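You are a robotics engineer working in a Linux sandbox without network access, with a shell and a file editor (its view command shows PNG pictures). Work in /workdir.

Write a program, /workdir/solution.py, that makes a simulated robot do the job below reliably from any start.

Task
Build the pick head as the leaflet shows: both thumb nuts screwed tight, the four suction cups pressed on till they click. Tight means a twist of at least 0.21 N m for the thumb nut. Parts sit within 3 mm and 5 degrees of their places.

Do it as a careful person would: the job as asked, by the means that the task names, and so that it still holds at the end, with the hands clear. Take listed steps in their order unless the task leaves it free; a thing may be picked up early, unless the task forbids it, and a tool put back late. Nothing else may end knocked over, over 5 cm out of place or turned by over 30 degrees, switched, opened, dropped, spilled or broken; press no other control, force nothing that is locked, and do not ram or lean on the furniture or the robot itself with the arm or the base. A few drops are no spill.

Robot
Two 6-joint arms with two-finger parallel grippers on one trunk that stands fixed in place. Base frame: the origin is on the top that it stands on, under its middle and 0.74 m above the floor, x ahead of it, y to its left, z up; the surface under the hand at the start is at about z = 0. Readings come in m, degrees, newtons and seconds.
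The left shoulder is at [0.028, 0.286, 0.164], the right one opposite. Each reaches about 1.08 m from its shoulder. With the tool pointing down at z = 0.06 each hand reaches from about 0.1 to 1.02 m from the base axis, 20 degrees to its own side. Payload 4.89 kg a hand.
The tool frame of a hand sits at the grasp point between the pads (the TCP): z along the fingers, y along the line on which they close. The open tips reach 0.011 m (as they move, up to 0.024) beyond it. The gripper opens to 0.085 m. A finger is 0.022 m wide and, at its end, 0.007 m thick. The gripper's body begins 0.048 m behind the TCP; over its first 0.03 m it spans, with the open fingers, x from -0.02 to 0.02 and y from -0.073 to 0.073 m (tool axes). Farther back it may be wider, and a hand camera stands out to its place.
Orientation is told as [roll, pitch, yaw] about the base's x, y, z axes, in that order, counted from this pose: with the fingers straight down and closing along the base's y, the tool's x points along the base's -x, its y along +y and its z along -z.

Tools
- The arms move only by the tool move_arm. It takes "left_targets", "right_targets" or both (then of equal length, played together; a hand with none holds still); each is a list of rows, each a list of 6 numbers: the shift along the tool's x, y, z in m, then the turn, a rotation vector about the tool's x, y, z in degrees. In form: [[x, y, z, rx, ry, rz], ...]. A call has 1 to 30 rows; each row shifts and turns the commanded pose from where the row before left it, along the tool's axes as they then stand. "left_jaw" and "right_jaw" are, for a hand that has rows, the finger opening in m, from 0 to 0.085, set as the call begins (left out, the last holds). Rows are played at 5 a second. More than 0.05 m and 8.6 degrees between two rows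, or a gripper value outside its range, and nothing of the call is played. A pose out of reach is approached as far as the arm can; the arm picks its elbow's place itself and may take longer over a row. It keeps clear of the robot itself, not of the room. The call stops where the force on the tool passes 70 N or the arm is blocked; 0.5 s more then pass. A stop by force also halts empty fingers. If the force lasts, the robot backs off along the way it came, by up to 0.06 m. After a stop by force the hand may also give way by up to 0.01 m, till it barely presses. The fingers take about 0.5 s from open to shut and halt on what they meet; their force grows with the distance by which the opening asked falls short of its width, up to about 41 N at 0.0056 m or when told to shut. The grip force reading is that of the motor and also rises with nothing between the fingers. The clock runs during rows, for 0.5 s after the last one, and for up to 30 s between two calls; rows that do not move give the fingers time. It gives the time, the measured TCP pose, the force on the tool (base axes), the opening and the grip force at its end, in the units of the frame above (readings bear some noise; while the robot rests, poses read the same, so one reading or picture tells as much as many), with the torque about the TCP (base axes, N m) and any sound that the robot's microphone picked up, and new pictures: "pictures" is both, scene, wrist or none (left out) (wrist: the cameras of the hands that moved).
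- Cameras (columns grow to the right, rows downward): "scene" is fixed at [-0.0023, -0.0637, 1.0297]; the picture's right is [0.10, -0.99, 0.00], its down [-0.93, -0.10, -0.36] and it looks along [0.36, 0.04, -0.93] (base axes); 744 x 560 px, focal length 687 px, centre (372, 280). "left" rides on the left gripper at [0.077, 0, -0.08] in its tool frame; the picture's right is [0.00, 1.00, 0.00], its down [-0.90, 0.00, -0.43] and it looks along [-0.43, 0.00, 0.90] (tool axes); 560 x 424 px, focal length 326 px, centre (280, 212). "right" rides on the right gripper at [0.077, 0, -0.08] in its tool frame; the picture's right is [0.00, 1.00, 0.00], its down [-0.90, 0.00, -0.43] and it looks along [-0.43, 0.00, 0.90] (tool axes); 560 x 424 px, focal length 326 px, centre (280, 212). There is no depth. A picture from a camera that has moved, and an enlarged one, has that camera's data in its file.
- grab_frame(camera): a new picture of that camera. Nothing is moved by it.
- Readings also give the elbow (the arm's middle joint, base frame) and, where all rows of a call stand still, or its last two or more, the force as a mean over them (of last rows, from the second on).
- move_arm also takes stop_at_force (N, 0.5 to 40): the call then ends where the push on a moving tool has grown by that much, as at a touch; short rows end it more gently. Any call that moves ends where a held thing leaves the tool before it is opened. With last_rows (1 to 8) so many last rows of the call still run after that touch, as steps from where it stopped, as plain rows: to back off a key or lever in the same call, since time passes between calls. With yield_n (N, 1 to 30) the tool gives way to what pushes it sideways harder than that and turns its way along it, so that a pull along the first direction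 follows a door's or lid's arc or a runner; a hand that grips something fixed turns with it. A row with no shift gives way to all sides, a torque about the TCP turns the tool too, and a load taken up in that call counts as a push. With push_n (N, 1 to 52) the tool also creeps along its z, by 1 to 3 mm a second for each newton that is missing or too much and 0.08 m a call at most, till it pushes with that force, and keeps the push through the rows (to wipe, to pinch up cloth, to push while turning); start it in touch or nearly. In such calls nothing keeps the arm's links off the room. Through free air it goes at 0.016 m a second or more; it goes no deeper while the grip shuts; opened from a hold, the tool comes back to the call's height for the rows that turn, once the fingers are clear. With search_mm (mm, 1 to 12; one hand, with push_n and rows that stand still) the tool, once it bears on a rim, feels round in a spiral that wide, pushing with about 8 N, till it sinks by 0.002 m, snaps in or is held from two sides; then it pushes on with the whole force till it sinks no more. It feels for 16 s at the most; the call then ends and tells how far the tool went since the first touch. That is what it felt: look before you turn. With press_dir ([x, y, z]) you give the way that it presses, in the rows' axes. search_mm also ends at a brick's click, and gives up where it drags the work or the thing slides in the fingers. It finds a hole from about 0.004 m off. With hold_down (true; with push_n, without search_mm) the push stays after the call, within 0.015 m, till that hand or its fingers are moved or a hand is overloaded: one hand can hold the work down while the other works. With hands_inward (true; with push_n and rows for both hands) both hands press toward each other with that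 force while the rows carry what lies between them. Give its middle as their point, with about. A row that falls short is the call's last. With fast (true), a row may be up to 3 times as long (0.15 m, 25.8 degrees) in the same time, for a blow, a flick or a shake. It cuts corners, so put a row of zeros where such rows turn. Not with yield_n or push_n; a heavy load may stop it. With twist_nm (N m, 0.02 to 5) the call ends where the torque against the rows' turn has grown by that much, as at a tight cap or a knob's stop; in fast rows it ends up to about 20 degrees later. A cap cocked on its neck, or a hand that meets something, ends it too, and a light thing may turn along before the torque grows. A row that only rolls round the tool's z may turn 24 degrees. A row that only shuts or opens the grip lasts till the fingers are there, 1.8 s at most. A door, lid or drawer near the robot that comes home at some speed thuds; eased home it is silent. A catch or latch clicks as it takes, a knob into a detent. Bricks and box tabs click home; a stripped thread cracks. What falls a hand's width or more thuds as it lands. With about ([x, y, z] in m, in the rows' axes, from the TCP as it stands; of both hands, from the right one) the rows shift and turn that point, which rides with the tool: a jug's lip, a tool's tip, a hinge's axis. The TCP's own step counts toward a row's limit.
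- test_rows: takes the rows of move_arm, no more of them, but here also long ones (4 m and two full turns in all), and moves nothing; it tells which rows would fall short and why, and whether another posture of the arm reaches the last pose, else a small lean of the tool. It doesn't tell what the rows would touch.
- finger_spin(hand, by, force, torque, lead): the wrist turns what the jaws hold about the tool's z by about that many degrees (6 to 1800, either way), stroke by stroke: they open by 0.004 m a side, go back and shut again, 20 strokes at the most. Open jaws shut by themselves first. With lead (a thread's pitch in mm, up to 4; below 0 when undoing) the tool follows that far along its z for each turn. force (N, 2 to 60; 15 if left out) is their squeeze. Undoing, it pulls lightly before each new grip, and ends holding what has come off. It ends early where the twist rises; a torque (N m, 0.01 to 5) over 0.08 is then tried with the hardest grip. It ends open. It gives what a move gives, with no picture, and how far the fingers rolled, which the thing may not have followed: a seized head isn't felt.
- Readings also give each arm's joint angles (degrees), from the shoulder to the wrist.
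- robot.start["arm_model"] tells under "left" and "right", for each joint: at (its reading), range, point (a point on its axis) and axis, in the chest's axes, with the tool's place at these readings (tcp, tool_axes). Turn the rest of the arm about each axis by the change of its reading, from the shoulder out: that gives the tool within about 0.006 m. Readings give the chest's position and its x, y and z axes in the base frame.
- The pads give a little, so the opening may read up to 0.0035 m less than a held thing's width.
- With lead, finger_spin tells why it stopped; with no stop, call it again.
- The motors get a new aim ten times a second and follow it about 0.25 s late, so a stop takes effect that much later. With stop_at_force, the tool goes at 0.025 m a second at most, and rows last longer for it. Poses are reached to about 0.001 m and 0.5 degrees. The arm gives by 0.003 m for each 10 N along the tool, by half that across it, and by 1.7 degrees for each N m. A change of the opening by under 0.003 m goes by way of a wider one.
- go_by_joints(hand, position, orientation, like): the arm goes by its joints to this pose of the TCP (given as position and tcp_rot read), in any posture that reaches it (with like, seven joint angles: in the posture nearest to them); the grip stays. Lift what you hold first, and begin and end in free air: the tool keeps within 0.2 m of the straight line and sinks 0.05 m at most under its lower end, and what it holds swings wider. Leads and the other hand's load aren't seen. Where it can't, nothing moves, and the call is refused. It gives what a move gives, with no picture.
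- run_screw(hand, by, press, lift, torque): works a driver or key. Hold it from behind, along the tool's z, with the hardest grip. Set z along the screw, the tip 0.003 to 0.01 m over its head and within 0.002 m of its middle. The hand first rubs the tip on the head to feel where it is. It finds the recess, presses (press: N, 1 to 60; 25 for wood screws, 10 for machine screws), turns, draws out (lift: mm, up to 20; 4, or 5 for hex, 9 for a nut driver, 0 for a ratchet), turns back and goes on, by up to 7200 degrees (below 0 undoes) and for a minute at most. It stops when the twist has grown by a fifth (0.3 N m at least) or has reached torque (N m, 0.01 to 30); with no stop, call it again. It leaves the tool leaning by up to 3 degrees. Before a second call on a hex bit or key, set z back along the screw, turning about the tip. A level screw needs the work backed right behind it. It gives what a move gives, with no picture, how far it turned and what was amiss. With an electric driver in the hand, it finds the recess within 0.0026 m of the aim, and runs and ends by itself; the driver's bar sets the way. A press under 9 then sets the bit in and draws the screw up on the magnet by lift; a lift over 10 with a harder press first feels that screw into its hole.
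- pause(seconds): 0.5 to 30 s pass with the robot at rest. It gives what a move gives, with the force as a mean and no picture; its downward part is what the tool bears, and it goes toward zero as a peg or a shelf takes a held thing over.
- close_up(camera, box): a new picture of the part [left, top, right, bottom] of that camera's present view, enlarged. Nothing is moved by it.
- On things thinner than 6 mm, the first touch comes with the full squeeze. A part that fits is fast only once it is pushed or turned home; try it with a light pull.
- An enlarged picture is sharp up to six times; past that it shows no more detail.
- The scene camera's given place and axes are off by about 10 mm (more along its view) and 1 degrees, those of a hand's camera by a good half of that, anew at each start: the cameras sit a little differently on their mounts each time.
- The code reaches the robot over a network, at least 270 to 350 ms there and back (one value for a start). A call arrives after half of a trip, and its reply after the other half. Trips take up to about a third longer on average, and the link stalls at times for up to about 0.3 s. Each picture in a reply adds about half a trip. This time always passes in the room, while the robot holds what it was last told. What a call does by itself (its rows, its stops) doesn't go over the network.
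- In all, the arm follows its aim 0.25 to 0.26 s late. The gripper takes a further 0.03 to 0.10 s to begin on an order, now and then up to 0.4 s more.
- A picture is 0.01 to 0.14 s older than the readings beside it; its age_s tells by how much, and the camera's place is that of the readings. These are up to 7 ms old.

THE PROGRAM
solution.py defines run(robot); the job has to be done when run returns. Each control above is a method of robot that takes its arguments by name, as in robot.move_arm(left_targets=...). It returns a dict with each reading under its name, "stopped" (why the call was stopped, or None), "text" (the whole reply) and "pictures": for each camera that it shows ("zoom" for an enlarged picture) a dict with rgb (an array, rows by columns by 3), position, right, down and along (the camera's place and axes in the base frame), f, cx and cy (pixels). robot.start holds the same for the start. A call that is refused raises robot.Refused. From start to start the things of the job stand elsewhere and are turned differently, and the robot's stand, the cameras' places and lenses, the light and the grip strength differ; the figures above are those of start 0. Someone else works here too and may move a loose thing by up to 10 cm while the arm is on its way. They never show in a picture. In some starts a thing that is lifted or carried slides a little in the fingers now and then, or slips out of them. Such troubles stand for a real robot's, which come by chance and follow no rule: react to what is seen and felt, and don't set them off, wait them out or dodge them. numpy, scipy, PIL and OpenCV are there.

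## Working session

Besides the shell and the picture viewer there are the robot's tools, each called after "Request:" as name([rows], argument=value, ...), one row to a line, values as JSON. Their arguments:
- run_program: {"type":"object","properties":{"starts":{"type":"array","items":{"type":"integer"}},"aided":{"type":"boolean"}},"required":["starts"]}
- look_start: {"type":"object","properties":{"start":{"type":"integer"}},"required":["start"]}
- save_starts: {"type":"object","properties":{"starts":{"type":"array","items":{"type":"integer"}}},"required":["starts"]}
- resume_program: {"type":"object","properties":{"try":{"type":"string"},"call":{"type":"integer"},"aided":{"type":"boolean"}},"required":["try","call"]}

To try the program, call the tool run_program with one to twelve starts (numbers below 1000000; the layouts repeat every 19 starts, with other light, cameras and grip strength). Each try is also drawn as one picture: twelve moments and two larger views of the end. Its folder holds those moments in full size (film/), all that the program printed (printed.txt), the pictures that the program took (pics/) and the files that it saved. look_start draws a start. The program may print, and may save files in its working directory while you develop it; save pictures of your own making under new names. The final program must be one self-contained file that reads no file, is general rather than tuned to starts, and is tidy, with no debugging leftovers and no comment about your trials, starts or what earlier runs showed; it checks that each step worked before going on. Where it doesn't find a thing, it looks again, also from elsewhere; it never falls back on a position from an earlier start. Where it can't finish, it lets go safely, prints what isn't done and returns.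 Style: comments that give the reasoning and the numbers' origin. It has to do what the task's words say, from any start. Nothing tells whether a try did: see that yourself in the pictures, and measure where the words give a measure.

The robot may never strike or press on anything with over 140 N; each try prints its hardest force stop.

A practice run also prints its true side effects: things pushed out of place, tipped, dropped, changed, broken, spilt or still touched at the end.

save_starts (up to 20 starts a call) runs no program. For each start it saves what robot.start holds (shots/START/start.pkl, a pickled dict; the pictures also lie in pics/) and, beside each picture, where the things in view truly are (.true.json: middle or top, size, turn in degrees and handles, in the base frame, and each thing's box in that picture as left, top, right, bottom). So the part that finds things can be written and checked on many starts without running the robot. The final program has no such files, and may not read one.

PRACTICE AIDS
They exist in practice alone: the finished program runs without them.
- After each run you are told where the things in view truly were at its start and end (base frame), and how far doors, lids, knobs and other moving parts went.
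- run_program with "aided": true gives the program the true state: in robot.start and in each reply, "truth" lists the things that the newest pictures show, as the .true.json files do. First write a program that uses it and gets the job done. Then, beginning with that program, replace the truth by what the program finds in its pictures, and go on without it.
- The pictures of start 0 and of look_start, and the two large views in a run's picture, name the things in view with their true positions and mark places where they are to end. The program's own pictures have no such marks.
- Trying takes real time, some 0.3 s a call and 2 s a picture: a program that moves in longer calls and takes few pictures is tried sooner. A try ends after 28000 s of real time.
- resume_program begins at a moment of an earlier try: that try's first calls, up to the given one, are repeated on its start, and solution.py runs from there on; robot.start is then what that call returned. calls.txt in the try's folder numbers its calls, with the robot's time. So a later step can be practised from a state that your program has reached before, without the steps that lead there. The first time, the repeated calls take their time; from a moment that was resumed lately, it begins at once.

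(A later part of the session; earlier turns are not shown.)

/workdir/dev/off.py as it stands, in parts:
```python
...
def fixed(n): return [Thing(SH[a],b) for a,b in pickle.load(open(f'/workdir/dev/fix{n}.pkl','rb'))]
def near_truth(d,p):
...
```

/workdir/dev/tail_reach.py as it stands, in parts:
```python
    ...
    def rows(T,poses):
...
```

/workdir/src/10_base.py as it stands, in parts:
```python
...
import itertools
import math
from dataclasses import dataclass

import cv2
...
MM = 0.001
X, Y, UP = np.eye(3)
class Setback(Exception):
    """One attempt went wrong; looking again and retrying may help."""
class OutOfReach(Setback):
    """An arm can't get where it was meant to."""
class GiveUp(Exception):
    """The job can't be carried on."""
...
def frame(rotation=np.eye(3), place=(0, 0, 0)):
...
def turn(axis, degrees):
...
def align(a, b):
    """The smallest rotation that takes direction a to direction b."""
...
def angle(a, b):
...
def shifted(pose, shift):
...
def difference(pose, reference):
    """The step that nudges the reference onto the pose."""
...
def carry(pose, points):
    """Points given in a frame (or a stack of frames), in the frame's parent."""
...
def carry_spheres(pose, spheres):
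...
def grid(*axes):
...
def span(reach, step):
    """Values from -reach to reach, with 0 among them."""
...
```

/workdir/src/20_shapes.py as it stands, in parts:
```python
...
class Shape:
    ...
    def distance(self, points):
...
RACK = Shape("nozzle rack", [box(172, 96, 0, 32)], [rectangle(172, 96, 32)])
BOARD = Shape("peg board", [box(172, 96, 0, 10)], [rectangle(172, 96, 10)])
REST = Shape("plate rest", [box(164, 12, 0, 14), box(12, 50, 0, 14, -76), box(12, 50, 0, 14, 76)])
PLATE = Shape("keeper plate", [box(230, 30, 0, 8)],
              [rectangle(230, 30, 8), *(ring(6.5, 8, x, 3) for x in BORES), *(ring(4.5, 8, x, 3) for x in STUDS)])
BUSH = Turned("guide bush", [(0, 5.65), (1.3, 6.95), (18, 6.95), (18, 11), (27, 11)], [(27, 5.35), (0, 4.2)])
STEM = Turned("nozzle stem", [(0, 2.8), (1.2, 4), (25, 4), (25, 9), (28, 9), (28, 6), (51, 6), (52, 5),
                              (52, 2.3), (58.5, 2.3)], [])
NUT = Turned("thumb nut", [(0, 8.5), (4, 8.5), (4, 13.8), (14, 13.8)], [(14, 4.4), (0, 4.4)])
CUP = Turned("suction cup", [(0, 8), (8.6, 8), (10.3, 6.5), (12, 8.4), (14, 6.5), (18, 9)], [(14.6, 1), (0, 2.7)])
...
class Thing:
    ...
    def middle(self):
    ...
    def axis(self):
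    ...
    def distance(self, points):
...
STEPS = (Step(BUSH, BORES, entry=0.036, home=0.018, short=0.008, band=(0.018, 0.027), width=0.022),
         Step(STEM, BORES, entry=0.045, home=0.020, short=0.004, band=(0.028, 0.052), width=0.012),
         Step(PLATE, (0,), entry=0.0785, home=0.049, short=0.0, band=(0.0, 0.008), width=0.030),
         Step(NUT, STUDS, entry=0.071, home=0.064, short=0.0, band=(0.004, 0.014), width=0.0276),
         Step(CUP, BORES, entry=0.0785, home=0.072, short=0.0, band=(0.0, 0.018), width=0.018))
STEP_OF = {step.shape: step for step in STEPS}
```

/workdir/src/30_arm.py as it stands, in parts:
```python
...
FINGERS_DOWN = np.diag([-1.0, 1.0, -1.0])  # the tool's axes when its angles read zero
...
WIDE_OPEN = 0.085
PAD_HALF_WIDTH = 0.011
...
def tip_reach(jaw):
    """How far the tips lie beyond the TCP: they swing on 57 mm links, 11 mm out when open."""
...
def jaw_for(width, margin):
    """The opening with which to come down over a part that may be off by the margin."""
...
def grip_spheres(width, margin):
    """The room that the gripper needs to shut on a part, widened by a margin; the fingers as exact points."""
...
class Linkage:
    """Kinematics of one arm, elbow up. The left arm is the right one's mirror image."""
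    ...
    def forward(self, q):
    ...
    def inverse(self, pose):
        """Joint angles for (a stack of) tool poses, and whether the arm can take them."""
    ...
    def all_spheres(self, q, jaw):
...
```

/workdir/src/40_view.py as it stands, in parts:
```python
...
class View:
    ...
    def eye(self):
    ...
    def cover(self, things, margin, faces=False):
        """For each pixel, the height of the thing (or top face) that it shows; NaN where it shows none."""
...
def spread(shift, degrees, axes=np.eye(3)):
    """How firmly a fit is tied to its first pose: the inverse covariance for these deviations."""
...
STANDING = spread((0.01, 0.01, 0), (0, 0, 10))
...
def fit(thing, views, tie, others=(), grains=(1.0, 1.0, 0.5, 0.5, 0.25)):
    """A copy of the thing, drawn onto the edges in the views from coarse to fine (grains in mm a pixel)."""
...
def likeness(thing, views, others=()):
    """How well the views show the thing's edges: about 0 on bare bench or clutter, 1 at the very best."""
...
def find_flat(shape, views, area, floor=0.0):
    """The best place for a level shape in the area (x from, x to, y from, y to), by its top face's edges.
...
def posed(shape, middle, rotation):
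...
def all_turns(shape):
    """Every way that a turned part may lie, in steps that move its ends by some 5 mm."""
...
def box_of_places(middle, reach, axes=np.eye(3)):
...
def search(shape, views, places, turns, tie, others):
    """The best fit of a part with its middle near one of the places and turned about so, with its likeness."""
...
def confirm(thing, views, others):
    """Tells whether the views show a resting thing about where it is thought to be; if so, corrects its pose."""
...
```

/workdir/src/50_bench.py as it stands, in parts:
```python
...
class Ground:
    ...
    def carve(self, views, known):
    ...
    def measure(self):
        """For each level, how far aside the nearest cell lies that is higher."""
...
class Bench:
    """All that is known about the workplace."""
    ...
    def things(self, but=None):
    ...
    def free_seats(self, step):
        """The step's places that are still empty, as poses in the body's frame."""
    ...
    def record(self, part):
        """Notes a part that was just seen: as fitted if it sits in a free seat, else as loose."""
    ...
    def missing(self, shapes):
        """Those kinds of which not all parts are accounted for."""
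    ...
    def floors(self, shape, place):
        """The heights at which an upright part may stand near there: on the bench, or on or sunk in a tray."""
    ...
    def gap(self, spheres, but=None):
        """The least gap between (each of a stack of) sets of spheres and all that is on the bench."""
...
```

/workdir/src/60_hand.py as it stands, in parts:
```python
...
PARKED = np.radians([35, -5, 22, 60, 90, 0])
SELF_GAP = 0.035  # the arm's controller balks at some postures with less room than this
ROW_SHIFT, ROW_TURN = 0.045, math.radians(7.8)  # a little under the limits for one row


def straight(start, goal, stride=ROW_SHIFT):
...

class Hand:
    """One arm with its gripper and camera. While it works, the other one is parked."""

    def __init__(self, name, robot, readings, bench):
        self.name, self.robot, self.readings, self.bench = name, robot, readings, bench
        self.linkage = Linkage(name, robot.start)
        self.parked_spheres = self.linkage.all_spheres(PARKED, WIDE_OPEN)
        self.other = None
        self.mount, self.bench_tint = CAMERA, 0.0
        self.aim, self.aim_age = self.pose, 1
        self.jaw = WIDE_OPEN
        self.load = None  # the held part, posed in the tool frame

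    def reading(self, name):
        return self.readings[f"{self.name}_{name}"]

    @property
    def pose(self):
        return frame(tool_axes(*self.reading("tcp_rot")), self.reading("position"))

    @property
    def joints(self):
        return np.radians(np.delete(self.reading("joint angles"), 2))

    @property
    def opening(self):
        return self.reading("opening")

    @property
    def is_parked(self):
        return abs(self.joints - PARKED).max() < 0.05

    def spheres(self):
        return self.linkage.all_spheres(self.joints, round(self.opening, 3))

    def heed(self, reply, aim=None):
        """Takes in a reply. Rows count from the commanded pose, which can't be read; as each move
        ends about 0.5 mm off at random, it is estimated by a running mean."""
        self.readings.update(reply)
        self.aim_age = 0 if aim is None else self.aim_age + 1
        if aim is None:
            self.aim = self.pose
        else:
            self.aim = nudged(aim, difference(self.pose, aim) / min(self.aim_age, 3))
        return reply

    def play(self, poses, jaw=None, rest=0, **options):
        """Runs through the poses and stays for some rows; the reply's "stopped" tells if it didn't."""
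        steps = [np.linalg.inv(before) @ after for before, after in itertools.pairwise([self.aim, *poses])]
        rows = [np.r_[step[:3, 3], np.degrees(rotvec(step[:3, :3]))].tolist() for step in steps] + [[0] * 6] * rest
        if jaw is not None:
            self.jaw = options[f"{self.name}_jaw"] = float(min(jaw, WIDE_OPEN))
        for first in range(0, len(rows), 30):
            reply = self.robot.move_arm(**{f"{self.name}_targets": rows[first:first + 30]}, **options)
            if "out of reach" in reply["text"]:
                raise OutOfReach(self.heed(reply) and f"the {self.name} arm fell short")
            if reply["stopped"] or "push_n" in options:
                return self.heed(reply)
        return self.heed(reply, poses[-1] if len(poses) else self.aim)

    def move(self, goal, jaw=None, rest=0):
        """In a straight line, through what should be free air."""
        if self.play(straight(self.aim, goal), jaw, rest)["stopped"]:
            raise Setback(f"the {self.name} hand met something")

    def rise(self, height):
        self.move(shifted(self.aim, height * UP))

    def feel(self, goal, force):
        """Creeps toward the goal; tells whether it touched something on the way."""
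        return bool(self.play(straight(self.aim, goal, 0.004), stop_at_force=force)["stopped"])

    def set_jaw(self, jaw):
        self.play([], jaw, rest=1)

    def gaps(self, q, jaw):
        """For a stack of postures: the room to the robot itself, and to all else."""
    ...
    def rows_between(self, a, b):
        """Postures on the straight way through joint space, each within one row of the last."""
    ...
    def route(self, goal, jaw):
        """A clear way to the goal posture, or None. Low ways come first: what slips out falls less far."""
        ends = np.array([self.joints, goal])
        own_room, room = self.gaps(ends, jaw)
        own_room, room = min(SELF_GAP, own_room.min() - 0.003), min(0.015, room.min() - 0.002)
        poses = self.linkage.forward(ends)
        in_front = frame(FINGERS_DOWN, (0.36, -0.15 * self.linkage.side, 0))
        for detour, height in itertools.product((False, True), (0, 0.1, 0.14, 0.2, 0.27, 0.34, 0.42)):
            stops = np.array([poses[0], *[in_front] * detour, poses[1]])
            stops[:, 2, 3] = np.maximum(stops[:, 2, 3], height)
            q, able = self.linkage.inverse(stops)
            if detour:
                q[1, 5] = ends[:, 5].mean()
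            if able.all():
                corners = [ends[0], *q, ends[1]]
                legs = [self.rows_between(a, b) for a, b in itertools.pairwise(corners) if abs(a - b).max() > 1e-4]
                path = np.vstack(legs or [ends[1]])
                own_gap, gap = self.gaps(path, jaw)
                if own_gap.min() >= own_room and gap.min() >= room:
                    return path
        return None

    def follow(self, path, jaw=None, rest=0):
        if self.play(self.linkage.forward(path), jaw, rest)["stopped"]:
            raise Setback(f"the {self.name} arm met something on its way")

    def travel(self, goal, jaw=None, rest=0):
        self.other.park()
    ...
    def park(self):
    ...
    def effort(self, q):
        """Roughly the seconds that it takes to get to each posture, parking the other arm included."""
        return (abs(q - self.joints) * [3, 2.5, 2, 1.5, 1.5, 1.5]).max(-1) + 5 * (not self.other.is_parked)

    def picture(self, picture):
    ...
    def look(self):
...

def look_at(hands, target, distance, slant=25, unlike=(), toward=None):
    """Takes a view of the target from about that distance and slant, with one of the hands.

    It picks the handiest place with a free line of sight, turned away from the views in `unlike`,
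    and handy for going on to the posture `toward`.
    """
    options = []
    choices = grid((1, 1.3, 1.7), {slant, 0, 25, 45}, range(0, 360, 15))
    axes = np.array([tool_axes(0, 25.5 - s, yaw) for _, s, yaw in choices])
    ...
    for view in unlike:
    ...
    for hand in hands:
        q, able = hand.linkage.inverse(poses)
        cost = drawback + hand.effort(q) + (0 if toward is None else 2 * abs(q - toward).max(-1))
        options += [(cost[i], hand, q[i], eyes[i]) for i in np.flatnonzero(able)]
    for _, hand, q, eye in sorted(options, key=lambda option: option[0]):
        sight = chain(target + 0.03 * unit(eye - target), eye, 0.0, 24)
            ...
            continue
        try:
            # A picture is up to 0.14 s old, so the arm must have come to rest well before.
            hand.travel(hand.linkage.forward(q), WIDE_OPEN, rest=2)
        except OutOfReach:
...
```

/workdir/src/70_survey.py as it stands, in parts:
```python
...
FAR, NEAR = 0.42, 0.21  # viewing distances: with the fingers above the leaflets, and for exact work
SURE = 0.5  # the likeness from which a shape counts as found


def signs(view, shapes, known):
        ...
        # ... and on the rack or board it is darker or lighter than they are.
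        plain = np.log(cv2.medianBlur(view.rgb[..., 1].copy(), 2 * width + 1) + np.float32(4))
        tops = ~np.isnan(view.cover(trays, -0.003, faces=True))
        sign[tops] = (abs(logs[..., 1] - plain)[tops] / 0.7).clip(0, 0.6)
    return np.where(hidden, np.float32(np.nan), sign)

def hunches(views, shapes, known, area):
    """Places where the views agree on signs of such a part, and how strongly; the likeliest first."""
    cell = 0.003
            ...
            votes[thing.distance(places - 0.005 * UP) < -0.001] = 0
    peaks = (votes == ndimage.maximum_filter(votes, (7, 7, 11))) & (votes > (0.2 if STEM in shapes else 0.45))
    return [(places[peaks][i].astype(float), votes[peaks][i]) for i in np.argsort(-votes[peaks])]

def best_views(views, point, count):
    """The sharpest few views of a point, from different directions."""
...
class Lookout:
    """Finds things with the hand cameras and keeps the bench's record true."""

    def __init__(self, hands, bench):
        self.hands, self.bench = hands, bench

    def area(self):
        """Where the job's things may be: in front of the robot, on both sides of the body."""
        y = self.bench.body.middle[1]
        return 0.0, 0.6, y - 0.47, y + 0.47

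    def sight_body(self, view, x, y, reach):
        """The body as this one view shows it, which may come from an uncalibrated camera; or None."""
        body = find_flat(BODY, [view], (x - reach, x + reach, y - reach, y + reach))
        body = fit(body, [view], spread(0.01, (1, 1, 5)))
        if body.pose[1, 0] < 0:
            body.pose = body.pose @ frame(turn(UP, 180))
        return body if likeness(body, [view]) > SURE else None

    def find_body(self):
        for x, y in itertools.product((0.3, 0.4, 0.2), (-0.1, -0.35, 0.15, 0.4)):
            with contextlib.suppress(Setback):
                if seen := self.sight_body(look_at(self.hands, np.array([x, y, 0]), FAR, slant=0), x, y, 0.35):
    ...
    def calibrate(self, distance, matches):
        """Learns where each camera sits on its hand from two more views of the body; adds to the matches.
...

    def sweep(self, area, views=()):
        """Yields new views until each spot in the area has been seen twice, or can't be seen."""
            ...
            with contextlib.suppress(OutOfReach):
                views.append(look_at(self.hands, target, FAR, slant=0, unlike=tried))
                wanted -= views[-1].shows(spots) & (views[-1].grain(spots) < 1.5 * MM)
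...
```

```bash
cd /workdir && python3 - <<'E'
def sub(f,a,b):
    s=open(f).read(); assert s.count(a)==1,(f,a,s.count(a)); open(f,'w').write(s.replace(a,b))
f='src/60_hand.py'
sub(f,'''        self.jaw = WIDE_OPEN
        self.load = None  # the held part, posed in the tool frame
''','''        self.load = None  # the held part, posed in the tool frame
        self.clicked = False
        self.mishaps = []  # postures from which something went wrong
''')
sub(f,'''    def spheres(self):
        return self.linkage.all_spheres(self.joints, round(self.opening, 3))
''','''    @property
    def held(self):
        return Thing(self.load.shape, self.pose @ self.load.pose)

    def grips(self, shape):
        """Whether the opening suits that part; the pads give by up to 3.5 mm."""
        return -0.0045 < self.opening - STEP_OF[shape].width < 0.002

    def spheres(self):
        return self.linkage.all_spheres(self.joints, round(self.opening, 3))
''')
sub(f,'''        self.readings.update(reply)
''','''        self.readings.update(reply)
        self.clicked |= bool(re.search("heard:.*(snap|click)", reply["text"]))
''')
sub(f,'''            self.jaw = options[f"{self.name}_jaw"] = float(min(jaw, WIDE_OPEN))
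        for first in range(0, len(rows), 30):
            reply = self.robot.move_arm(**{f"{self.name}_targets": rows[first:first + 30]}, **options)
            if "out of reach" in reply["text"]:
                raise OutOfReach(self.heed(reply) and f"the {self.name} arm fell short")
''','''            options[f"{self.name}_jaw"] = float(jaw)
        for i in range(0, len(rows), 30):
            reply = self.robot.move_arm(**{f"{self.name}_targets": rows[i:i + 30]}, **options)
            if "out of reach" in reply["text"]:
                self.heed(reply)
                self.mishaps.append(self.joints)
                raise OutOfReach(f"the {self.name} arm fell short")
''')
sub(f,'''        if self.play(straight(self.aim, goal), jaw, rest)["stopped"]:
            raise Setback(f"the {self.name} hand met something")

    def rise(self, height):
        self.move(shifted(self.aim, height * UP))

    def feel(self, goal, force):
        """Creeps toward the goal; tells whether it touched something on the way."""
        return bool(self.play(straight(self.aim, goal, 0.004), stop_at_force=force)["stopped"])

    def set_jaw(self, jaw):
        self.play([], jaw, rest=1)
''','''        self.run_through(straight(self.aim, goal), jaw, rest)

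    def run_through(self, poses, jaw=None, rest=0):
        if stopped := self.play(poses, jaw, rest)["stopped"]:
            raise Setback(f"the {self.name} arm stopped: {stopped}")

    def rise(self, height, rest=0):
        self.move(shifted(self.aim, height * UP), rest=rest)

    def feel(self, goal, jaw=None):
        """Creeps toward the goal; tells whether it touched something on the way."""
        return bool(self.play(straight(self.aim, goal, 0.004), jaw, stop_at_force=TOUCH)["stopped"])

    def press(self, force, **options):
        """Presses straight down, however the tool leans."""
        self.play([], rest=3, push_n=force, press_dir=(-self.aim[2, :3]).tolist(), **options)

    def set_jaw(self, jaw):
        self.play([], jaw, rest=1)
''')
sub(f,'''ROW_SHIFT, ROW_TURN = 0.045, math.radians(7.8)  # a little under the limits for one row
''','''ROW_SHIFT, ROW_TURN = 0.045, math.radians(7.8)  # a little under the limits for one row
TOUCH = 6  # newtons: ten times the force reading's noise
''')
sub(f,'''        own_room, room = self.gaps(ends, jaw)
        own_room, room = min(SELF_GAP, own_room.min() - 0.003), min(0.015, room.min() - 0.002)
        poses = self.linkage.forward(ends)
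''','''        own_room, end_room = self.gaps(ends, jaw)
        own_room = min(SELF_GAP, own_room.min() - 0.003)
        poses = self.linkage.forward(ends)
''')
sub(f,'''                own_gap, gap = self.gaps(path, jaw)
                if own_gap.min() >= own_room and gap.min() >= room:
''','''                own_gap, gap = self.gaps(path, jaw)
                # 15 mm of room are wanted, but near an end that has less, only a steady gain.
                away = np.linalg.norm(self.linkage.forward(path)[:, None, :3, 3] - poses[:, :3, 3], axis=-1)
                room = np.minimum(0.015, (end_room - 0.002 + 0.1 * away).min(1))
                if own_gap.min() >= own_room and (gap >= room).all():
''')
sub(f,'''    def follow(self, path, jaw=None, rest=0):
        if self.play(self.linkage.forward(path), jaw, rest)["stopped"]:
            raise Setback(f"the {self.name} arm met something on its way")

''','''    def follow(self, path, jaw=None, rest=0):
        self.run_through(self.linkage.forward(path), jaw, rest)

''')
sub(f,'''        return (abs(q - self.joints) * [3, 2.5, 2, 1.5, 1.5, 1.5]).max(-1) + 5 * (not self.other.is_parked)
''','''        return travel_time(q, self.joints) + 5 * (not self.other.is_parked)

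    def wariness(self, q):
        """An added cost for postures like those from which something went wrong."""
        return sum(15 * np.exp(-(abs(q - bad).max(-1) / 0.4) ** 2) for bad in self.mishaps)
''')
sub(f,'''class Hand:
''','''def travel_time(a, b):
    return (abs(a - b) * [3, 2.5, 2, 1.5, 1.5, 1.5]).max(-1)


class Hand:
''')
sub(f,'''def look_at(hands, target, distance, slant=25, unlike=(), toward=None):
    """Takes a view of the target from about that distance and slant, with one of the hands.

    It picks the handiest place with a free line of sight, turned away from the views in `unlike`,
    and handy for going on to the posture `toward`.
    """''','''def look_at(hands, target, distance, slant=25, unlike=()):
    """Takes a view of the target from about that distance and slant, with one of the hands.

    It picks the handiest place with a free line of sight, turned away from the views in `unlike`.
    """''')
sub(f,'''        cost = drawback + hand.effort(q) + (0 if toward is None else 2 * abs(q - toward).max(-1))
''','''        cost = drawback + hand.effort(q) + hand.wariness(q)
''')
sub(f,"sorted(options, key=lambda option: option[0])","sorted(options, key=first)")
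sub(f,'''            # A picture is up to 0.14 s old, so the arm must have come to rest well before.
            hand.travel(hand.linkage.forward(q), WIDE_OPEN, rest=2)''','''            hand.travel(hand.linkage.forward(q), WIDE_OPEN, STILL)''')
sub(f,'''TOUCH = 6 ''','''STILL = 2  # rows of rest before a picture, which may be 0.14 s old
TOUCH = 6 ''')
sub('src/10_base.py','import math\n','import math\nimport re\n')
sub('src/10_base.py','from dataclasses import dataclass','from dataclasses import dataclass, replace')

f='src/70_survey.py'
sub(f,'''SURE = 0.5  # the likeness from which a shape counts as found
''','''KINDS = ((BUSH, NUT), (CUP,), (STEM,))  # the small parts by colour: brass, blue, steel
''')
sub(f,'''    def __init__(self, hands, bench):
        self.hands, self.bench = hands, bench
''','''    def __init__(self, hands, bench):
        self.hands, self.bench = hands, bench

    def survey(self):
        bench, matches = self.bench, []
        bench.body = self.find_body()
        self.calibrate(FAR, matches)
        views = [match.view for match in matches]
        bench.ground.carve(views, bench.things())
        views += self.sweep(self.area(), views)
        self.calibrate(NEAR, matches)
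        for shape in (RACK, BOARD):
            bench.fixtures += self.spot_flat(shape, views, self.area())
        for plate in self.spot_flat(PLATE, views, self.area(), REST.height):
            bench.loose.append(plate)
            bench.fixtures.append(Thing(REST, shifted(plate.pose, -REST.height * UP)))
        bench.ground.carve(views, bench.things())
        self.spot_parts(views, self.area())
''')
s=open(f).read()
s+='''
    def spot_flat(self, shape, views, area, floor=0.0):
        """A list with the flat thing, or an empty one."""
        thing = find_flat(shape, views, area, floor)
        return [thing] * confirm(thing, best_views(views, thing.middle, 5), self.bench.things())

    def spot_parts(self, views, area):
        """Finds the missing small parts: first those that stand upright, then the odd ones from close by."""
        bench, doubts = self.bench, []

        def wanted(place, shapes):
            explained = any(part.distance(place) < 0.008 for part in bench.loose)
            return [] if explained else bench.missing(shapes)

        for shapes in filter(bench.missing, KINDS):
            for place in hunches(views, shapes, bench.things(), area)[:14]:
                options = [search(shape, best_views(views, place, 4),
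                                  box_of_places(np.r_[place[:2], floor + shape.height / 2], (0.012, 0.012, 0)),
                                  [np.eye(3)], STANDING, bench.things())
                           for shape in wanted(place, shapes) for floor in bench.floors(shape, place)]
                if options and max(options, key=first)[0] > SURE:
                    bench.record(max(options, key=first)[1])
                elif options:
                    doubts.append((place, shapes))
        for shapes in KINDS:
            for place in [place for place, kind in doubts if kind is shapes][:5]:
                if wanted(place, shapes):
                    with contextlib.suppress(OutOfReach):
                        self.examine(place, bench.missing(shapes))
        bench.ground.carve(views, bench.things())

    def examine(self, place, shapes):
        """Looks closely, from two sides, for one of these parts there, however it may lie."""
        views, zooms = [], []
        for _ in range(2):
            views.append(look_at(self.hands, place, NEAR, slant=30, unlike=views))
            zooms.append(views[-1].hand.zoom(views[-1], place, 0.06))
        places = box_of_places(np.r_[place[:2], max(place[2], 0.024)], (0.026, 0.026, 0.02))
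        like, part = max((search(shape, zooms, places, all_turns(shape), spread(0.005, 8), self.bench.things())
                          for shape in shapes), key=first)
        if like > SURE:
            self.bench.record(part)
        self.bench.ground.carve(views, self.bench.things())

    def review(self, place):
        """After a mishap: forgets the loose parts round that place and finds them anew."""
        bench, views = self.bench, []
        place = np.r_[place[:2], 0.02]
        area = (place[0] - 0.14, place[0] + 0.14, place[1] - 0.14, place[1] + 0.14)
        for _ in range(3):
            with contextlib.suppress(OutOfReach):
                views.append(look_at(self.hands, place, 0.3, unlike=views))
        self.track_body(views)
        bench.loose = [part for part in bench.loose
                       if part.distance(place) > 0.05 or confirm(part, views, bench.things(but=part))]
        if views:
            self.spot_parts(views, area)

    def search_all(self, slant):
        self.spot_parts(list(self.sweep(self.area(), slant=slant)), self.area())

    def track_body(self, views, others=()):
        """The body isn't fastened, so its pose is refreshed whenever it is in sight."""
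        confirm(self.bench.body, views, [*self.bench.things(), *others])
'''
s=s.replace("def sweep(self, area, views=()):","def sweep(self, area, views=(), slant=0):").replace("look_at(self.hands, target, FAR, slant=0, unlike=tried)","look_at(self.hands, target, FAR, slant, tried)")
s=s.replace('''    return [(places[peaks][i].astype(float), votes[peaks][i]) for i in np.argsort(-votes[peaks])]''','''    return places[peaks][np.argsort(-votes[peaks])].astype(float)''')
s=s.replace('Places where the views agree on signs of such a part, and how strongly; the likeliest first.','Places where the views agree on signs of such a part, the likeliest first.').replace("(0.2 if STEM in shapes else 0.45)","(0.3 if STEM in shapes else 0.45)")
open(f,'w').write(s)
E
cat > src/80_plan.py <<'E'


# ------------------------------------------------------------- choosing grips
# Flaws and efforts are weighed against each other as seconds of detour that it is worth to avoid them.

HOVER = 0.065  # the hand looks and travels this far above a grip: clear of a standing stem
MOST_LEAN, LEAN_FLAW = 62, 0.08  # degrees from the vertical, and the flaw for each
MARGINS = ((0.0, 12), (0.0015, 4), (0.004, 0))  # room to spare round the fingers, and its flaw


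@dataclass
class Stance:
    """A tool pose that a hand can come down to from above."""
    hand: Hand
    pose: np.ndarray
    jaw: float
    flaw: float
    cost: float  # the flaw and the effort

    @property
    def hover(self):
        return shifted(self.pose, HOVER * UP)


@functools.cache
def grips(step):
    """The ways to hold a part between the pads: their flaws, and the tool's poses in the part's frame."""
    tip, half = tip_reach(step.width), step.width / 2
    band = np.linspace(*step.band, 25)[:, None] * UP
    # Where the part is wider than the band, as at the stem's collar, the pads must keep off it.
    wider = np.reshape([(x * math.sqrt(radius ** 2 - half ** 2), 0, z) for *_, radius, bottom, top in step.shape.solids
                        if radius > half + MM for z in (bottom, top) for x in span(1, 0.25)], (-1, 3))

    def on_pad(grip, points, margin):
        x, _, z = carry(np.linalg.inv(grip), points).T
        return (abs(x) < PAD_HALF_WIDTH + margin) & (z < tip + margin)

    flaws, poses = [], []
    for tilt, depth, aside in grid(range(-165, 181, 15), (10, 7, 4, 2), (0, -4, 4, -7, 7)):
        axes = turn(Y, tilt) @ FINGERS_DOWN
        grip = frame(axes, band.mean(0) - axes @ (aside * MM, 0, tip - depth * MM))
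        if not on_pad(grip, wider, 0.0015).any():
            flaws.append(10 * (1 - on_pad(grip, band, -MM).mean()) + 0.4 * abs(aside) + 0.4 * (10 - depth))
            poses.append(grip)
    return np.array(flaws), np.array(poses)


def spun(shape, poses):
    """All poses in which the part looks as it does in these. For a lying one, some have a level y axis."""
    spins = np.array([frame(turn(UP, yaw)) for yaw in range(0, 360, 180 if shape is PLATE else 15)])
    level = []
    for pose in poses:
        x, y, _ = axis = pose[:3, 2]
        if shape is not PLATE and angle(axis, UP) > 3:
            pose = frame(turn(UP, math.degrees(math.atan2(y, x))) @ turn(Y, angle(axis, UP)), pose[:3, 3])
        level.append(pose @ spins)
    return np.vstack(level)


def lean_flaw(poses):
    lean = np.degrees(np.arccos(np.clip(-poses[..., 2, 2], -1, 1)))
    return np.where(lean < MOST_LEAN, LEAN_FLAW * lean, np.inf)


def rate(hand, poses, width, but):
    """For each tool pose: its flaw (infinite if the hand can't come down to it), the opening, and the posture."""
    bench, linkage = hand.bench, hand.linkage
    ladder = shifted(np.repeat(poses[:, None], 4, 1), np.outer([0, 0.012, 0.028, HOVER], UP))
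    q, able = linkage.inverse(ladder)
    flaw, jaw = np.full((2, len(poses)), np.inf)
    todo = np.flatnonzero(able.all(1) & np.isfinite(lean_flaw(poses)))
    for margin, margin_flaw in MARGINS:
        for rungs in (slice(1), slice(1, 4)):  # most fail at the lowest
            spheres = carry_spheres(ladder[todo, rungs], grip_spheres(width, margin))
            todo = todo[bench.gap(spheres, but).min(1) > 0.0012]
        flaw[todo], jaw[todo] = margin_flaw, jaw_for(width, margin)
    todo = np.flatnonzero(np.isfinite(flaw))
    own_gap, hover_gap = hand.gaps(q[todo, -1], WIDE_OPEN)
    own_gap = np.minimum(own_gap, hand.gaps(q[todo, 0], width)[0])
    arm_gap = bench.gap(np.concatenate(linkage.spheres(q[todo, 0])[1:], -2))
    flaw[todo] += np.where((own_gap > 0.005) & (hover_gap > 0) & (arm_gap > 0.008),
                           500 * np.maximum(SELF_GAP + 0.005 - own_gap, 0), np.inf)
    return flaw + lean_flaw(poses) + hand.wariness(q[:, 0]), jaw, q[:, -1]


def plan_pick(hands, part, targets):
    """The best stance for picking the part up with a grip that also serves to put it at a target; or None."""
    step = STEP_OF[part.shape]
    sources, goals = spun(part.shape, [part.pose]), spun(part.shape, targets)
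    grip_flaws, poses = grips(step)
    bounds = grip_flaws + sum(lean_flaw(ends[:, None] @ poses).min(0) for ends in (sources, goals))
    best = None
    for i in np.argsort(bounds):
        if bounds[i] + 1 >= (best.flaw if best else np.inf):
            break
        for hand in hands:
            pick_flaw, jaw, pick_q = rate(hand, sources @ poses[i], step.width, part)
            if np.isfinite(pick_flaw).any():
                place_flaw, _, place_q = rate(hand, goals @ poses[i], step.width, part)
                flaw = grip_flaws[i] + pick_flaw[:, None] + place_flaw
                cost = flaw + hand.effort(pick_q)[:, None] + travel_time(pick_q[:, None], place_q)
                at = np.unravel_index(cost.argmin(), cost.shape)
                if cost[at] < (best.cost if best else np.inf):
                    best = Stance(hand, sources[at[0]] @ poses[i], jaw[at[0]], flaw[at], cost[at])
    return best


def plan_place(hand, targets):
    """The best stance for putting the held part at one of the targets; or None."""
    shape = hand.load.shape
    poses = spun(shape, targets) @ np.linalg.inv(hand.load.pose)
    flaw, jaw, q = rate(hand, poses, STEP_OF[shape].width, None)
    cost = flaw + hand.effort(q)
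    i = cost.argmin()
    return Stance(hand, poses[i], jaw[i], flaw[i], cost[i]) if np.isfinite(cost[i]) else None


def resting_places(bench, shape, near):
    """Poses in which to set a part down on free bench for a better grip: upright ones, then lying ones."""
    spots = grid(np.arange(0.16, 0.5, 0.02), span(0.36, 0.02), [0.0])
    spots = spots[np.argsort(np.linalg.norm(spots - near, axis=1) + abs(spots[:, 1]))]
    room = bench.gap(np.c_[spots + shape.radius * UP + 0.03 * UP, np.zeros(len(spots))][:, None])
    chosen = []
    for spot in spots[room > shape.radius + 0.029]:
        if all(math.dist(spot, other) > 0.09 for other in chosen):
            chosen.append(spot)
    upright = [frame(turn(UP, yaw), spot) for spot in chosen[:4] for yaw in ((0, 90) if shape is PLATE else (0,))]
    lying = [posed(shape, spot + shape.girth * UP, turn(UP, yaw) @ turn(Y, 90)).pose
             for spot in chosen[:2] for yaw in range(0, 360, 45)]
    return [poses for poses, stable in ((upright, shape is not STEM), (lying, shape is not PLATE)) if poses and stable]
E
cat > src/90_job.py <<'E'


# ---------------------------------------------------------------------- the job

TIGHT = 0.32  # N m: half as much again as the task's 0.21, as the torque reading is noisy by 0.03
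PITCH = 1.25  # mm: the studs are M8
NUT_DOWN = 0.057  # a tight nut's bottom lies on the keeper plate
PATIENCE = 10  # setbacks that one step may have


class Job:
    def __init__(self, robot):
        readings = dict(robot.start)
        self.robot = robot
        self.bench = Bench([Linkage(name, robot.start).base for name in ("left", "right")])
        self.hands = left, right = [Hand(name, robot, readings, self.bench) for name in ("left", "right")]
        left.other, right.other = right, left
        self.lookout = Lookout(self.hands, self.bench)
        self.hand = left  # the one that worked last
        self.spot = None  # where it worked

    def build(self):
        for hand in self.hands:
            hand.rise(0.09)  # above all that stands on the bench, which isn't known yet
        for hand in self.hands:
            hand.follow(hand.rows_between(hand.joints, PARKED))
        self.lookout.survey()
        for step in STEPS:
            self.persist(lambda: self.bench.free_seats(step), lambda: self.advance(step))
            if step.shape is NUT:
                self.persist(self.slack_nuts, lambda: self.tighten(self.slack_nuts()[0]))

    def persist(self, remaining, attempt):
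        """Repeats the attempt while something remains to be done, taking stock after each setback."""
        shaken = False
        for _ in range(len(remaining()) + PATIENCE):
            try:
                if shaken:
                    self.recover()
                    shaken = False
                if remaining():
                    attempt()
                if not remaining():
                    return
            except Setback as why:
                print(f"setback: {why}")
                shaken = True
        raise GiveUp("too many setbacks")

    def recover(self):
        hand = self.hand
        if hand.load is not None and not hand.grips(hand.load.shape):
            hand.load, self.spot = None, hand.pose[:3, 3]
        if hand.load is None and hand.opening < 0.04:
            hand.set_jaw(hand.opening + 0.008)
        if hand.pose[2, 3] < 0.13:
            hand.rise(min(HOVER, 0.15 - hand.pose[2, 3]))
        if hand.load is None and self.spot is not None:
            self.lookout.review(self.spot)

    def seats(self, step):
        """The poses in which the step's parts are still to be let go."""
        return [self.bench.body.pose @ shifted(seat, step.short * UP) for seat in self.bench.free_seats(step)]

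    def advance(self, step):
        """Brings one part to its seat or, if no grip serves for that, to a place where one will."""
        if self.hand.load is None:
            self.pick(*self.choose(step))
        hand = self.hand
        if self.tries < 3 and (stance := plan_place(hand, self.seats(step))):
            self.tries += 1
            self.insert(stance, step)
        else:
            self.set_down(hand)

    def choose(self, step):
        """The easiest of the step's loose parts, where it may go, and the stance for picking it up."""
        bench = self.bench
        for slant in (0, 25, None):
            parts = [part for part in bench.loose if part.shape is step.shape]
            if parts:
                break
            if slant is None:
                raise GiveUp(f"no {step.shape.name} is to be found")
            self.lookout.search_all(slant)
        parts.sort(key=lambda part: (angle(part.axis, UP) > 10, math.dist(part.middle, self.hand.pose[:3, 3])))
        self.spot = parts[0].middle
        for targets in (self.seats(step), *resting_places(bench, step.shape, self.spot)):
            for part in parts:
                if stance := plan_pick(self.hands, part, targets):
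                    return part, targets, stance
        raise Setback(f"there is no room to grip a {step.shape.name}")

    def pick(self, part, targets, stance):
        bench, name = self.bench, part.shape.name
        hand = self.hand = stance.hand
        self.spot = part.middle
        hand.travel(stance.hover, WIDE_OPEN, STILL)
        view = hand.look()
        if not confirm(part, [hand.zoom(view, part.middle, part.shape.radius + 0.012)], bench.things(but=part)):
            bench.loose.remove(part)
            raise Setback(f"a {name} isn't where it was")
        for other in bench.loose:
            if other is not part and other.distance(part.middle) < 0.05:
                confirm(other, [view], bench.things(but=other))
        stance = plan_pick([hand], part, targets)
        if stance is None:
            raise Setback(f"there is no room to grip the {name}")
        hand.travel(stance.hover, stance.jaw)
        if hand.feel(stance.pose):
            hand.mishaps.append(hand.joints)
            raise Setback(f"the fingers met something above the {name}")
        hand.set_jaw(0)
        if not hand.grips(part.shape):
            hand.mishaps.append(hand.joints)
            raise Setback(f"the fingers didn't get the {name}")
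        bench.loose.remove(part)
        # The pads centre the part and square it to themselves.
        seen = min(np.linalg.inv(hand.pose) @ spun(part.shape, [part.pose]), key=lambda pose: -pose[1, 1])
        hand.load = Thing(part.shape, frame(align(seen[:3, 1], Y) @ seen[:3, :3], seen[:3, 3] * [1, 0, 1]))
        self.tries = 0
        hand.rise(HOVER)

    def hover_with_load(self, stance):
        """Goes above the stance and measures how the part sits in the fingers, where it may have slid."""
        hand, load = stance.hand, stance.hand.load
        hand.travel(stance.hover, rest=STILL)
        view, held, tool = hand.look(), hand.held, hand.pose[:3, :3]
        zoom = replace(hand.zoom(view, held.middle, load.shape.radius + 0.012), robot=np.empty((0, 4)))
        # Between the pads it can only shift in their plane and turn about the line on which they close.
        like, seen = search(load.shape, [zoom], box_of_places(held.middle, (0.01, 0, 0.01), tool),
                            [turn(tool[:, 1], tilt) @ held.pose[:3, :3] for tilt in span(24, 4)],
                            spread((0.004, 0.0003, 0.004), (0.3, 5, 0.3), tool), [])
        if like > SURE:
            load.pose = np.linalg.inv(hand.pose) @ seen.pose
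        self.lookout.track_body([view], [hand.held])

    def corrected(self, stance, planned, targets):
        """The tool pose that puts the part, as it now sits, at the target nearest to the planned one."""
        load = stance.hand.load
        target = min(spun(load.shape, targets), key=lambda pose: np.linalg.norm(difference(pose, planned) * [50, 50, 50, 1, 1, 1]))
        return target @ np.linalg.inv(load.pose)

    def insert(self, stance, step):
        hand, name = stance.hand, step.shape.name
        planned = stance.pose @ hand.load.pose
        self.spot = planned[:3, 3]
        self.hover_with_load(stance)
        goal = self.corrected(stance, planned, self.seats(step))
        hand.move(shifted(goal, (step.entry + 0.005 - step.home - step.short) * UP), rest=1)
        hand.clicked = False
        hand.feel(goal)

        def is_in():
            if not hand.grips(step.shape):
                raise Setback(f"the {name} has left the fingers")
            return hand.pose[2, 3] < goal[2, 3] + 0.002 and (hand.clicked or step.shape is not CUP)

        if not is_in():
            hand.press(12, search_mm=3)
        if not is_in():
            raise Setback(f"the {name} didn't go in")
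        self.release(stance)
        self.check_seat(hand, Thing(step.shape, shifted(goal @ self.last.pose, -step.short * UP)))

    def release(self, stance):
        hand = stance.hand
        self.last, hand.load = hand.load, None
        hand.set_jaw(stance.jaw)
        hand.rise(HOVER)

    def check_seat(self, hand, part):
        """Looks whether the part has gone home, and notes it as fitted."""
        bench = self.bench
        hand.play([], WIDE_OPEN, STILL)
        view = hand.look()
        self.lookout.track_body([view], [part])
        zoom = hand.zoom(view, part.middle, part.shape.radius + 0.012)
        seen = fit(part, [zoom], spread((0.0003, 0.0003, 0.004), (0.5, 0.5, 0.5)), bench.things())
        if likeness(seen, [zoom], bench.things()) > SURE:
            bench.record(seen)
        if seen in bench.loose or bench.missing([part.shape]):
            raise Setback(f"the {part.shape.name} doesn't look seated")

    def set_down(self, hand):
        shape = hand.load.shape
        for targets in resting_places(self.bench, shape, hand.pose[:3, 3]):
            if stance := plan_place(hand, targets):
                break
        else:
            raise GiveUp(f"there is no room to set the {shape.name} down")
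        planned = stance.pose @ hand.load.pose
        self.hover_with_load(stance)
        hand.feel(self.corrected(stance, planned, targets))
        self.spot = hand.held.middle
        self.release(stance)
        self.lookout.examine(self.spot, [shape])

    def slack_nuts(self):
        return [part for part in self.bench.fitted if part.shape is NUT and part.pose[2, 3] > NUT_DOWN]

    def tighten(self, nut):
        step, body = STEP_OF[NUT], self.bench.body
        # The tips stay 2 mm above the nut's bottom, so that they never rub on the plate.
        grip = frame(FINGERS_DOWN, (0, 0, 0.002 + tip_reach(step.width)))
        poses = spun(NUT, [body.pose @ nut.pose]) @ grip
        options = []
        for hand in self.hands:
            q, able = hand.linkage.inverse(poses)
            own_gap, _ = hand.gaps(q, WIDE_OPEN)
            cost = np.where(able, hand.effort(q) + abs(q[:, 5]) + 500 * np.maximum(SELF_GAP - own_gap.min(), 0), np.inf)
            options.append((cost.min(), hand, poses[cost.argmin()]))
        _, hand, pose = min(options, key=first)
        self.hand = hand
        hand.travel(shifted(pose, HOVER * UP), WIDE_OPEN, STILL)
        before = body.pose
        self.lookout.track_body([hand.look()])
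        pose = body.pose @ np.linalg.inv(before) @ pose
        hand.move(shifted(pose, 0.02 * UP), jaw_for(step.width, 0.002), rest=1)
        if hand.feel(pose):
            raise Setback("the fingers met something above the nut")
        for _ in range(4):
            reply = hand.heed(self.robot.finger_spin(hand=hand.name, by=1800, lead=PITCH, torque=TIGHT))
            if reply["stopped"]:
                break
        hand.rise(HOVER)
        if "torque asked for" not in str(reply["stopped"]):
            raise Setback("the nut didn't come tight")
        nut.pose[2, 3] = NUT_DOWN

    def finish(self):
        for hand in self.hands:
            hand.park()


def run(robot):
    job = Job(robot)
    try:
        job.build()
    except (GiveUp, Setback, robot.Refused) as why:
        print(f"stopped: {why}")
    job.finish()
E
cat > dev/t14.py <<'E'
from off import *
import types
class Rb:
    Refused=Exception
def mkjob(n):
    d=load(n); r=Rb(); r.start=d['start']; J=Job(r); B=J.bench
    for h in J.hands:
        h.mount=d['mount'][h.name]; h.bench_tint=d['tint'][h.name]
        q=np.degrees(PARKED); h.readings[h.name+'_joint angles']=np.insert(q,2,0)
    K=fixed(n); B.body=K[0]; B.fixtures=[K[1],K[2],K[4]]; B.loose=[K[3]]
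    return J,d
if __name__=='__main__':
  for n in map(int,sys.argv[1:]):
    J,d=mkjob(n); B=J.bench; t0=time.time(); ex=[]
    J.lookout.examine=lambda p,s: ex.append((s[0].name,(p*1000).round()))
    J.lookout.spot_parts(d['V'],J.lookout.area()); o=[]
    for p in B.loose[1:]:
        t,dist=near_truth(d,p.middle); e=(p.middle-t['centre'])*1000
        if t['name']!=p.shape.name or abs(e).max()>1.6 or t['tilt']: o.append(f"{p.shape.name}/{t['name']} {e.round(1)} t{t['tilt']}")
    print(n,len(B.loose)-1,f'{time.time()-t0:.1f}s',o,ex)
    pickle.dump([(k.shape.name,k.pose) for k in B.loose],open(f'/workdir/dev/loose{n}.pkl','wb'))
E
cd dev; OMP_NUM_THREADS=1 python3 t14.py 0 1 2 3 4 7 10 11 16 17 18
```

```text
0 13 17.6s [] [('nozzle stem', array([498., 158.,  52.])), ('nozzle stem', array([255.,  68.,  40.])), ('nozzle stem', array([249., 236.,  18.])), ('nozzle stem', array([336.,  68.,  40.])), ('nozzle stem', array([270., 128.,  40.]))]
1 14 12.3s [] []
2 14 11.1s [] []
3 13 17.5s [] [('nozzle stem', array([324., 162.,  40.])), ('nozzle stem', array([246., 168.,  40.])), ('nozzle stem', array([252., 327.,  40.])), ('nozzle stem', array([   0., -276.,   52.])), ('nozzle stem', array([333., 330.,  18.]))]
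4 12 16.7s [] [('nozzle stem', array([369., 300.,   8.])), ('nozzle stem', array([318., 207.,  40.])), ('nozzle stem', array([288., 168.,  40.])), ('nozzle stem', array([195., 183.,   8.])), ('nozzle stem', array([207., 165.,  40.]))]
7 13 13.4s [] [('suction cup', array([ 237., -314.,    8.]))]
10 13 13.3s [] [('nozzle stem', array([360., 120.,   8.])), ('nozzle stem', array([243., 159.,  40.])), ('nozzle stem', array([324., 171.,  40.])), ('nozzle stem', array([228., 321.,  40.])), ('nozzle stem', array([252., 222.,  40.]))]
11 12 16.0s [] [('nozzle stem', array([390., 201.,  28.])), ('nozzle stem', array([270., 159.,  40.])), ('nozzle stem', array([273., 312.,  40.])), ('nozzle stem', array([354., 156.,  40.])), ('nozzle stem', array([285., 213.,  40.]))]
16 13 8.0s [] [('thumb nut', array([ 186., -285.,    8.]))]
17 14 10.1s [] []
18 13 14.7s [] [('nozzle stem', array([342., 367.,   8.])), ('nozzle stem', array([261., 319.,  40.])), ('nozzle stem', array([267., 160.,  40.])), ('nozzle stem', array([345., 160.,  40.])), ('nozzle stem', array([345., 325.,  40.]))]
```

```bash
cd /workdir && python3 - <<'E'
def sub(f,a,b):
    s=open(f).read(); assert s.count(a)==1,(f,a,s.count(a)); open(f,'w').write(s.replace(a,b))
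f='src/70_survey.py'
sub(f,'''        plain = np.log(cv2.medianBlur(view.rgb[..., 1].copy(), 2 * width + 1) + np.float32(4))
        tops = ~np.isnan(view.cover(trays, -0.003, faces=True))
        sign[tops] = (abs(logs[..., 1] - plain)[tops] / 0.7).clip(0, 0.6)
''','''        for tray in trays:
            top = ~np.isnan(view.cover([tray], -0.003, faces=True)) & ~hidden
            if top.any():
                sign[top] = (abs(logs[top, 1] - np.median(logs[top, 1])) / 0.7).clip(0, 0.6)
''')
sub(f,'''    return places[peaks][np.argsort(-votes[peaks])].astype(float)''','''    return sorted(zip(votes[peaks], places[peaks].astype(float)), key=first, reverse=True)''')
sub(f,'Places where the views agree on signs of such a part, the likeliest first.','How strongly the views agree on signs of such a part, and where; the likeliest first.')
sub(f,"for place in hunches(views","for vote, place in hunches(views")
sub(f,'''                if options and max(options, key=first)[0] > SURE:
                    bench.record(max(options, key=first)[1])
                elif options:
                    doubts.append((place, shapes))
        for shapes in KINDS:
            for place in [place for place, kind in doubts if kind is shapes][:5]:
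''','''                like, part = max(options, key=first, default=(0, None))
                if like > SURE:
                    bench.record(part)
                elif options:
                    doubts.append((vote + like, place, shapes))
        doubts.sort(key=first, reverse=True)
        for shapes in KINDS:
            for place in [place for _, place, kind in doubts if kind is shapes][:5]:
''')
E
cd dev; sed -i 's/ex.append((s\[0\].name,(p\*1000).round()))/ex.append(s[0].name[-4:]+str((p*1000).round().astype(int))+("*" if near_truth(d,p)[1]<.03 else ""))/' t14.py; OMP_NUM_THREADS=1 python3 t14.py 0 1 2 3 4 7 10 11 16 17 18;  OMP_NUM_THREADS=1 python3 -m cProfile -s cumtime t14.py 3 | head -40 | cut -c1-150
```

```text
0 13 16.3s [] ['stem[498 158  52]*', 'stem[270  83  40]', 'stem[270 128  40]', 'stem[270 167  40]', 'stem[273 209  40]']
1 14 10.6s [] []
2 14 12.4s [] []
3 13 18.8s [] ['stem[285 150  52]*', 'stem[264 228  40]', 'stem[267 312  40]', 'stem[261 183  40]', 'stem[267 270  40]']
4 12 16.5s [] ['stem[318 207  40]*', 'stem[369 300   8]*', 'stem[219 264  40]', 'stem[222 306  40]', 'stem[219 180  40]']
7 13 18.0s [] [' cup[ 237 -314    8]*']
10 13 14.2s [] ['stem[360 120   8]*', 'stem[258 177  40]', 'stem[252 222  40]', 'stem[249 264  40]', 'stem[246 306  40]']
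11 12 14.3s [] ['stem[390 201  28]*', 'stem[285 213  40]*', 'stem[288 171  40]', 'stem[288 255  40]', 'stem[288 297  40]']
16 13 11.0s [] [' nut[ 186 -285    8]*']
17 14 12.4s [] []
18 13 13.2s [] ['stem[342 367   8]*', 'stem[279 178  40]', 'stem[279 220  40]', 'stem[279 262  40]', 'stem[276 304  40]']
3 13 15.1s [] ['stem[285 150  52]*', 'stem[264 228  40]', 'stem[267 312  40]', 'stem[261 183  40]', 'stem[267 270  40]']
         2058674 function calls (2041300 primitive calls) in 15.967 seconds

   Ordered by: cumulative time

   ncalls  tottime  percall  cumtime  percall filename:lineno(function)
    416/1    0.008    0.000   15.969   15.969 {built-in method builtins.exec}
        1    0.000    0.000   15.969   15.969 t14.py:1(<module>)
        1    0.003    0.003   15.129   15.129 solution_src:1229(spot_parts)
       33    0.014    0.000    8.091    0.245 solution_src:695(search)
       33    0.015    0.000    6.437    0.195 solution_src:619(fit)
      780    0.201    0.000    4.488    0.006 solution_src:538(marks)
        3    0.139    0.046    4.337    1.446 solution_src:1110(hunches)
     9560    3.045    0.000    3.094    0.000 solution_src:487(project)
      930    0.011    0.000    2.696    0.003 functools.py:1009(__get__)
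      930    1.941    0.002    2.684    0.003 solution_src:496(clear)
        1    0.545    0.545    2.575    2.575 solution_src:749(carve)
     1440    0.010    0.000    2.452    0.002 solution_src:509(shows)
       60    0.005    0.000    2.085    0.035 __init__.py:1(<module>)
      165    0.139    0.001    1.926    0.012 solution_src:603(solve)
     2020    1.366    0.001    1.659    0.001 solution_src:437(sample)
     2600    0.194    0.000    1.337    0.001 solution_src:591(equations)
     1606    0.008    0.000    1.179    0.001 solution_src:258(distance)
     1606    0.385    0.000    0.957    0.001 solution_src:172(distance)
       60    0.214    0.004    0.873    0.015 solution_src:1087(signs)
1993/1942    0.002    0.000    0.862    0.000 {built-in method builtins.max}
       33    0.000    0.000    0.860    0.026 solution_src:715(likeliest)
       66    0.000    0.000    0.859    0.013 solution_src:716(<genexpr>)
       33    0.004    0.000    0.859    0.026 solution_src:630(likeness)
    509/1    0.004    0.000    0.767    0.767 <frozen importlib._bootstrap>:1349(_find_and_load)
    508/1    0.003    0.000    0.766    0.766 <frozen importlib._bootstrap>:1304(_find_and_load_unlocked)
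    487/1    0.002    0.000    0.766    0.766 <frozen importlib._bootstrap>:911(_load_unlocked)
    397/1    0.002    0.000    0.766    0.766 <frozen importlib._bootstrap_external>:1017(exec_module)
   1202/3    0.002    0.000    0.766    0.255 <frozen importlib._bootstrap>:480(_call_with_frames_removed)
        1    0.001    0.001    0.764    0.764 off.py:1(<module>)
    31858    0.748    0.000    0.748    0.000 {method 'reduce' of 'numpy.ufunc' objects}
   437/99    0.002    0.000    0.641    0.006 <frozen importlib._bootstrap>:1398(_handle_fromlist)
      650    0.159    0.000    0.637    0.001 solution_src:573(__init__)
        1    0.000    0.000    0.587    0.587 solution_src:1(<module>)
     5204    0.182    0.000    0.584    0.000 numeric.py:1556(cross)
```

```bash
cd /workdir/dev && cat > t15.py <<'E'
from t14 import *
import os
def prepared(n):
    J,d=mkjob(n); B=J.bench; V=d['V']; f=f'/workdir/dev/bench{n}.pkl'
    if os.path.exists(f):
        lo,B.ground.height=pickle.load(open(f,'rb')); B.loose=[Thing(SH[a],b) for a,b in lo]; B.ground.measure(); return J,d
    def examine(place,shapes):
        vs=best_views(V,place,4); t0=time.time()
        places = box_of_places(np.r_[place[:2], max(place[2], 0.024)], (0.026, 0.026, 0.02))
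        like, part = max((search(shape, vs, places, all_turns(shape), spread(0.005, 8), B.things()) for shape in shapes), key=first)
        t,_=near_truth(d,part.middle); print('   examine',round(like,2),pp(part),t['centre'],t['tilt'],round(time.time()-t0,1))
        if like>.4: B.record(part)
    J.lookout.examine=examine; J.lookout.spot_parts(V,J.lookout.area())
    pickle.dump(([(k.shape.name,k.pose) for k in B.loose],B.ground.height),open(f,'wb')); return J,d
if __name__=='__main__':
  for n in map(int,sys.argv[1:]):
    J,d=prepared(n); B=J.bench; o=[]; T=time.time()
    for step in STEPS:
        for part in [p for p in B.loose if p.shape is step.shape]:
            t0=time.time(); s=plan_pick(J.hands,part,J.seats(step)); dt=time.time()-t0
            tag=f"{part.shape.name.split()[1]}{(part.middle[:2]*1000).round().astype(int)}"
            if s is None: o.append(f'{tag} NONE {dt:.1f}s')
            elif s.flaw>6 or dt>1: o.append(f"{tag} {s.hand.name[0]} f{s.flaw:.0f} lean{angle(-s.pose[:3,2],UP):.0f} m{(s.jaw-step.width)*500-2:.1f} {dt:.1f}s")
            B.loose.remove(part); B.fitted.append(Thing(step.shape,B.free_seats(step)[0]))
    print(n,len(B.fitted),f'{time.time()-T:.1f}s',' | '.join(o))
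E
OMP_NUM_THREADS=1 python3 t15.py 0 1 2 3 4 7 10 11 16 17 18
```

```text
Still running in the background as job /tmp/bash_jobs.1000/83a0c99c6cd4 (pid 2893).
```

```bash
cat /tmp/bash_jobs.1000/83a0c99c6cd4/stdout; ps aux | grep t15 | head -3; free -m; ls /workdir/dev/bench*
```

```text
agent     2913  0.0  0.0   4320  2676 ?        S    19:52   0:00 grep t15
               total        used        free      shared  buff/cache   available
Mem:            3987         518        3348          13         339        3468
Swap:              0           0           0
/workdir/dev/bench0.pkl
/workdir/dev/bench1.pkl
/workdir/dev/bench10.pkl
/workdir/dev/bench11.pkl
/workdir/dev/bench16.pkl
/workdir/dev/bench17.pkl
/workdir/dev/bench2.pkl
/workdir/dev/bench3.pkl
/workdir/dev/bench4.pkl
/workdir/dev/bench7.pkl
```

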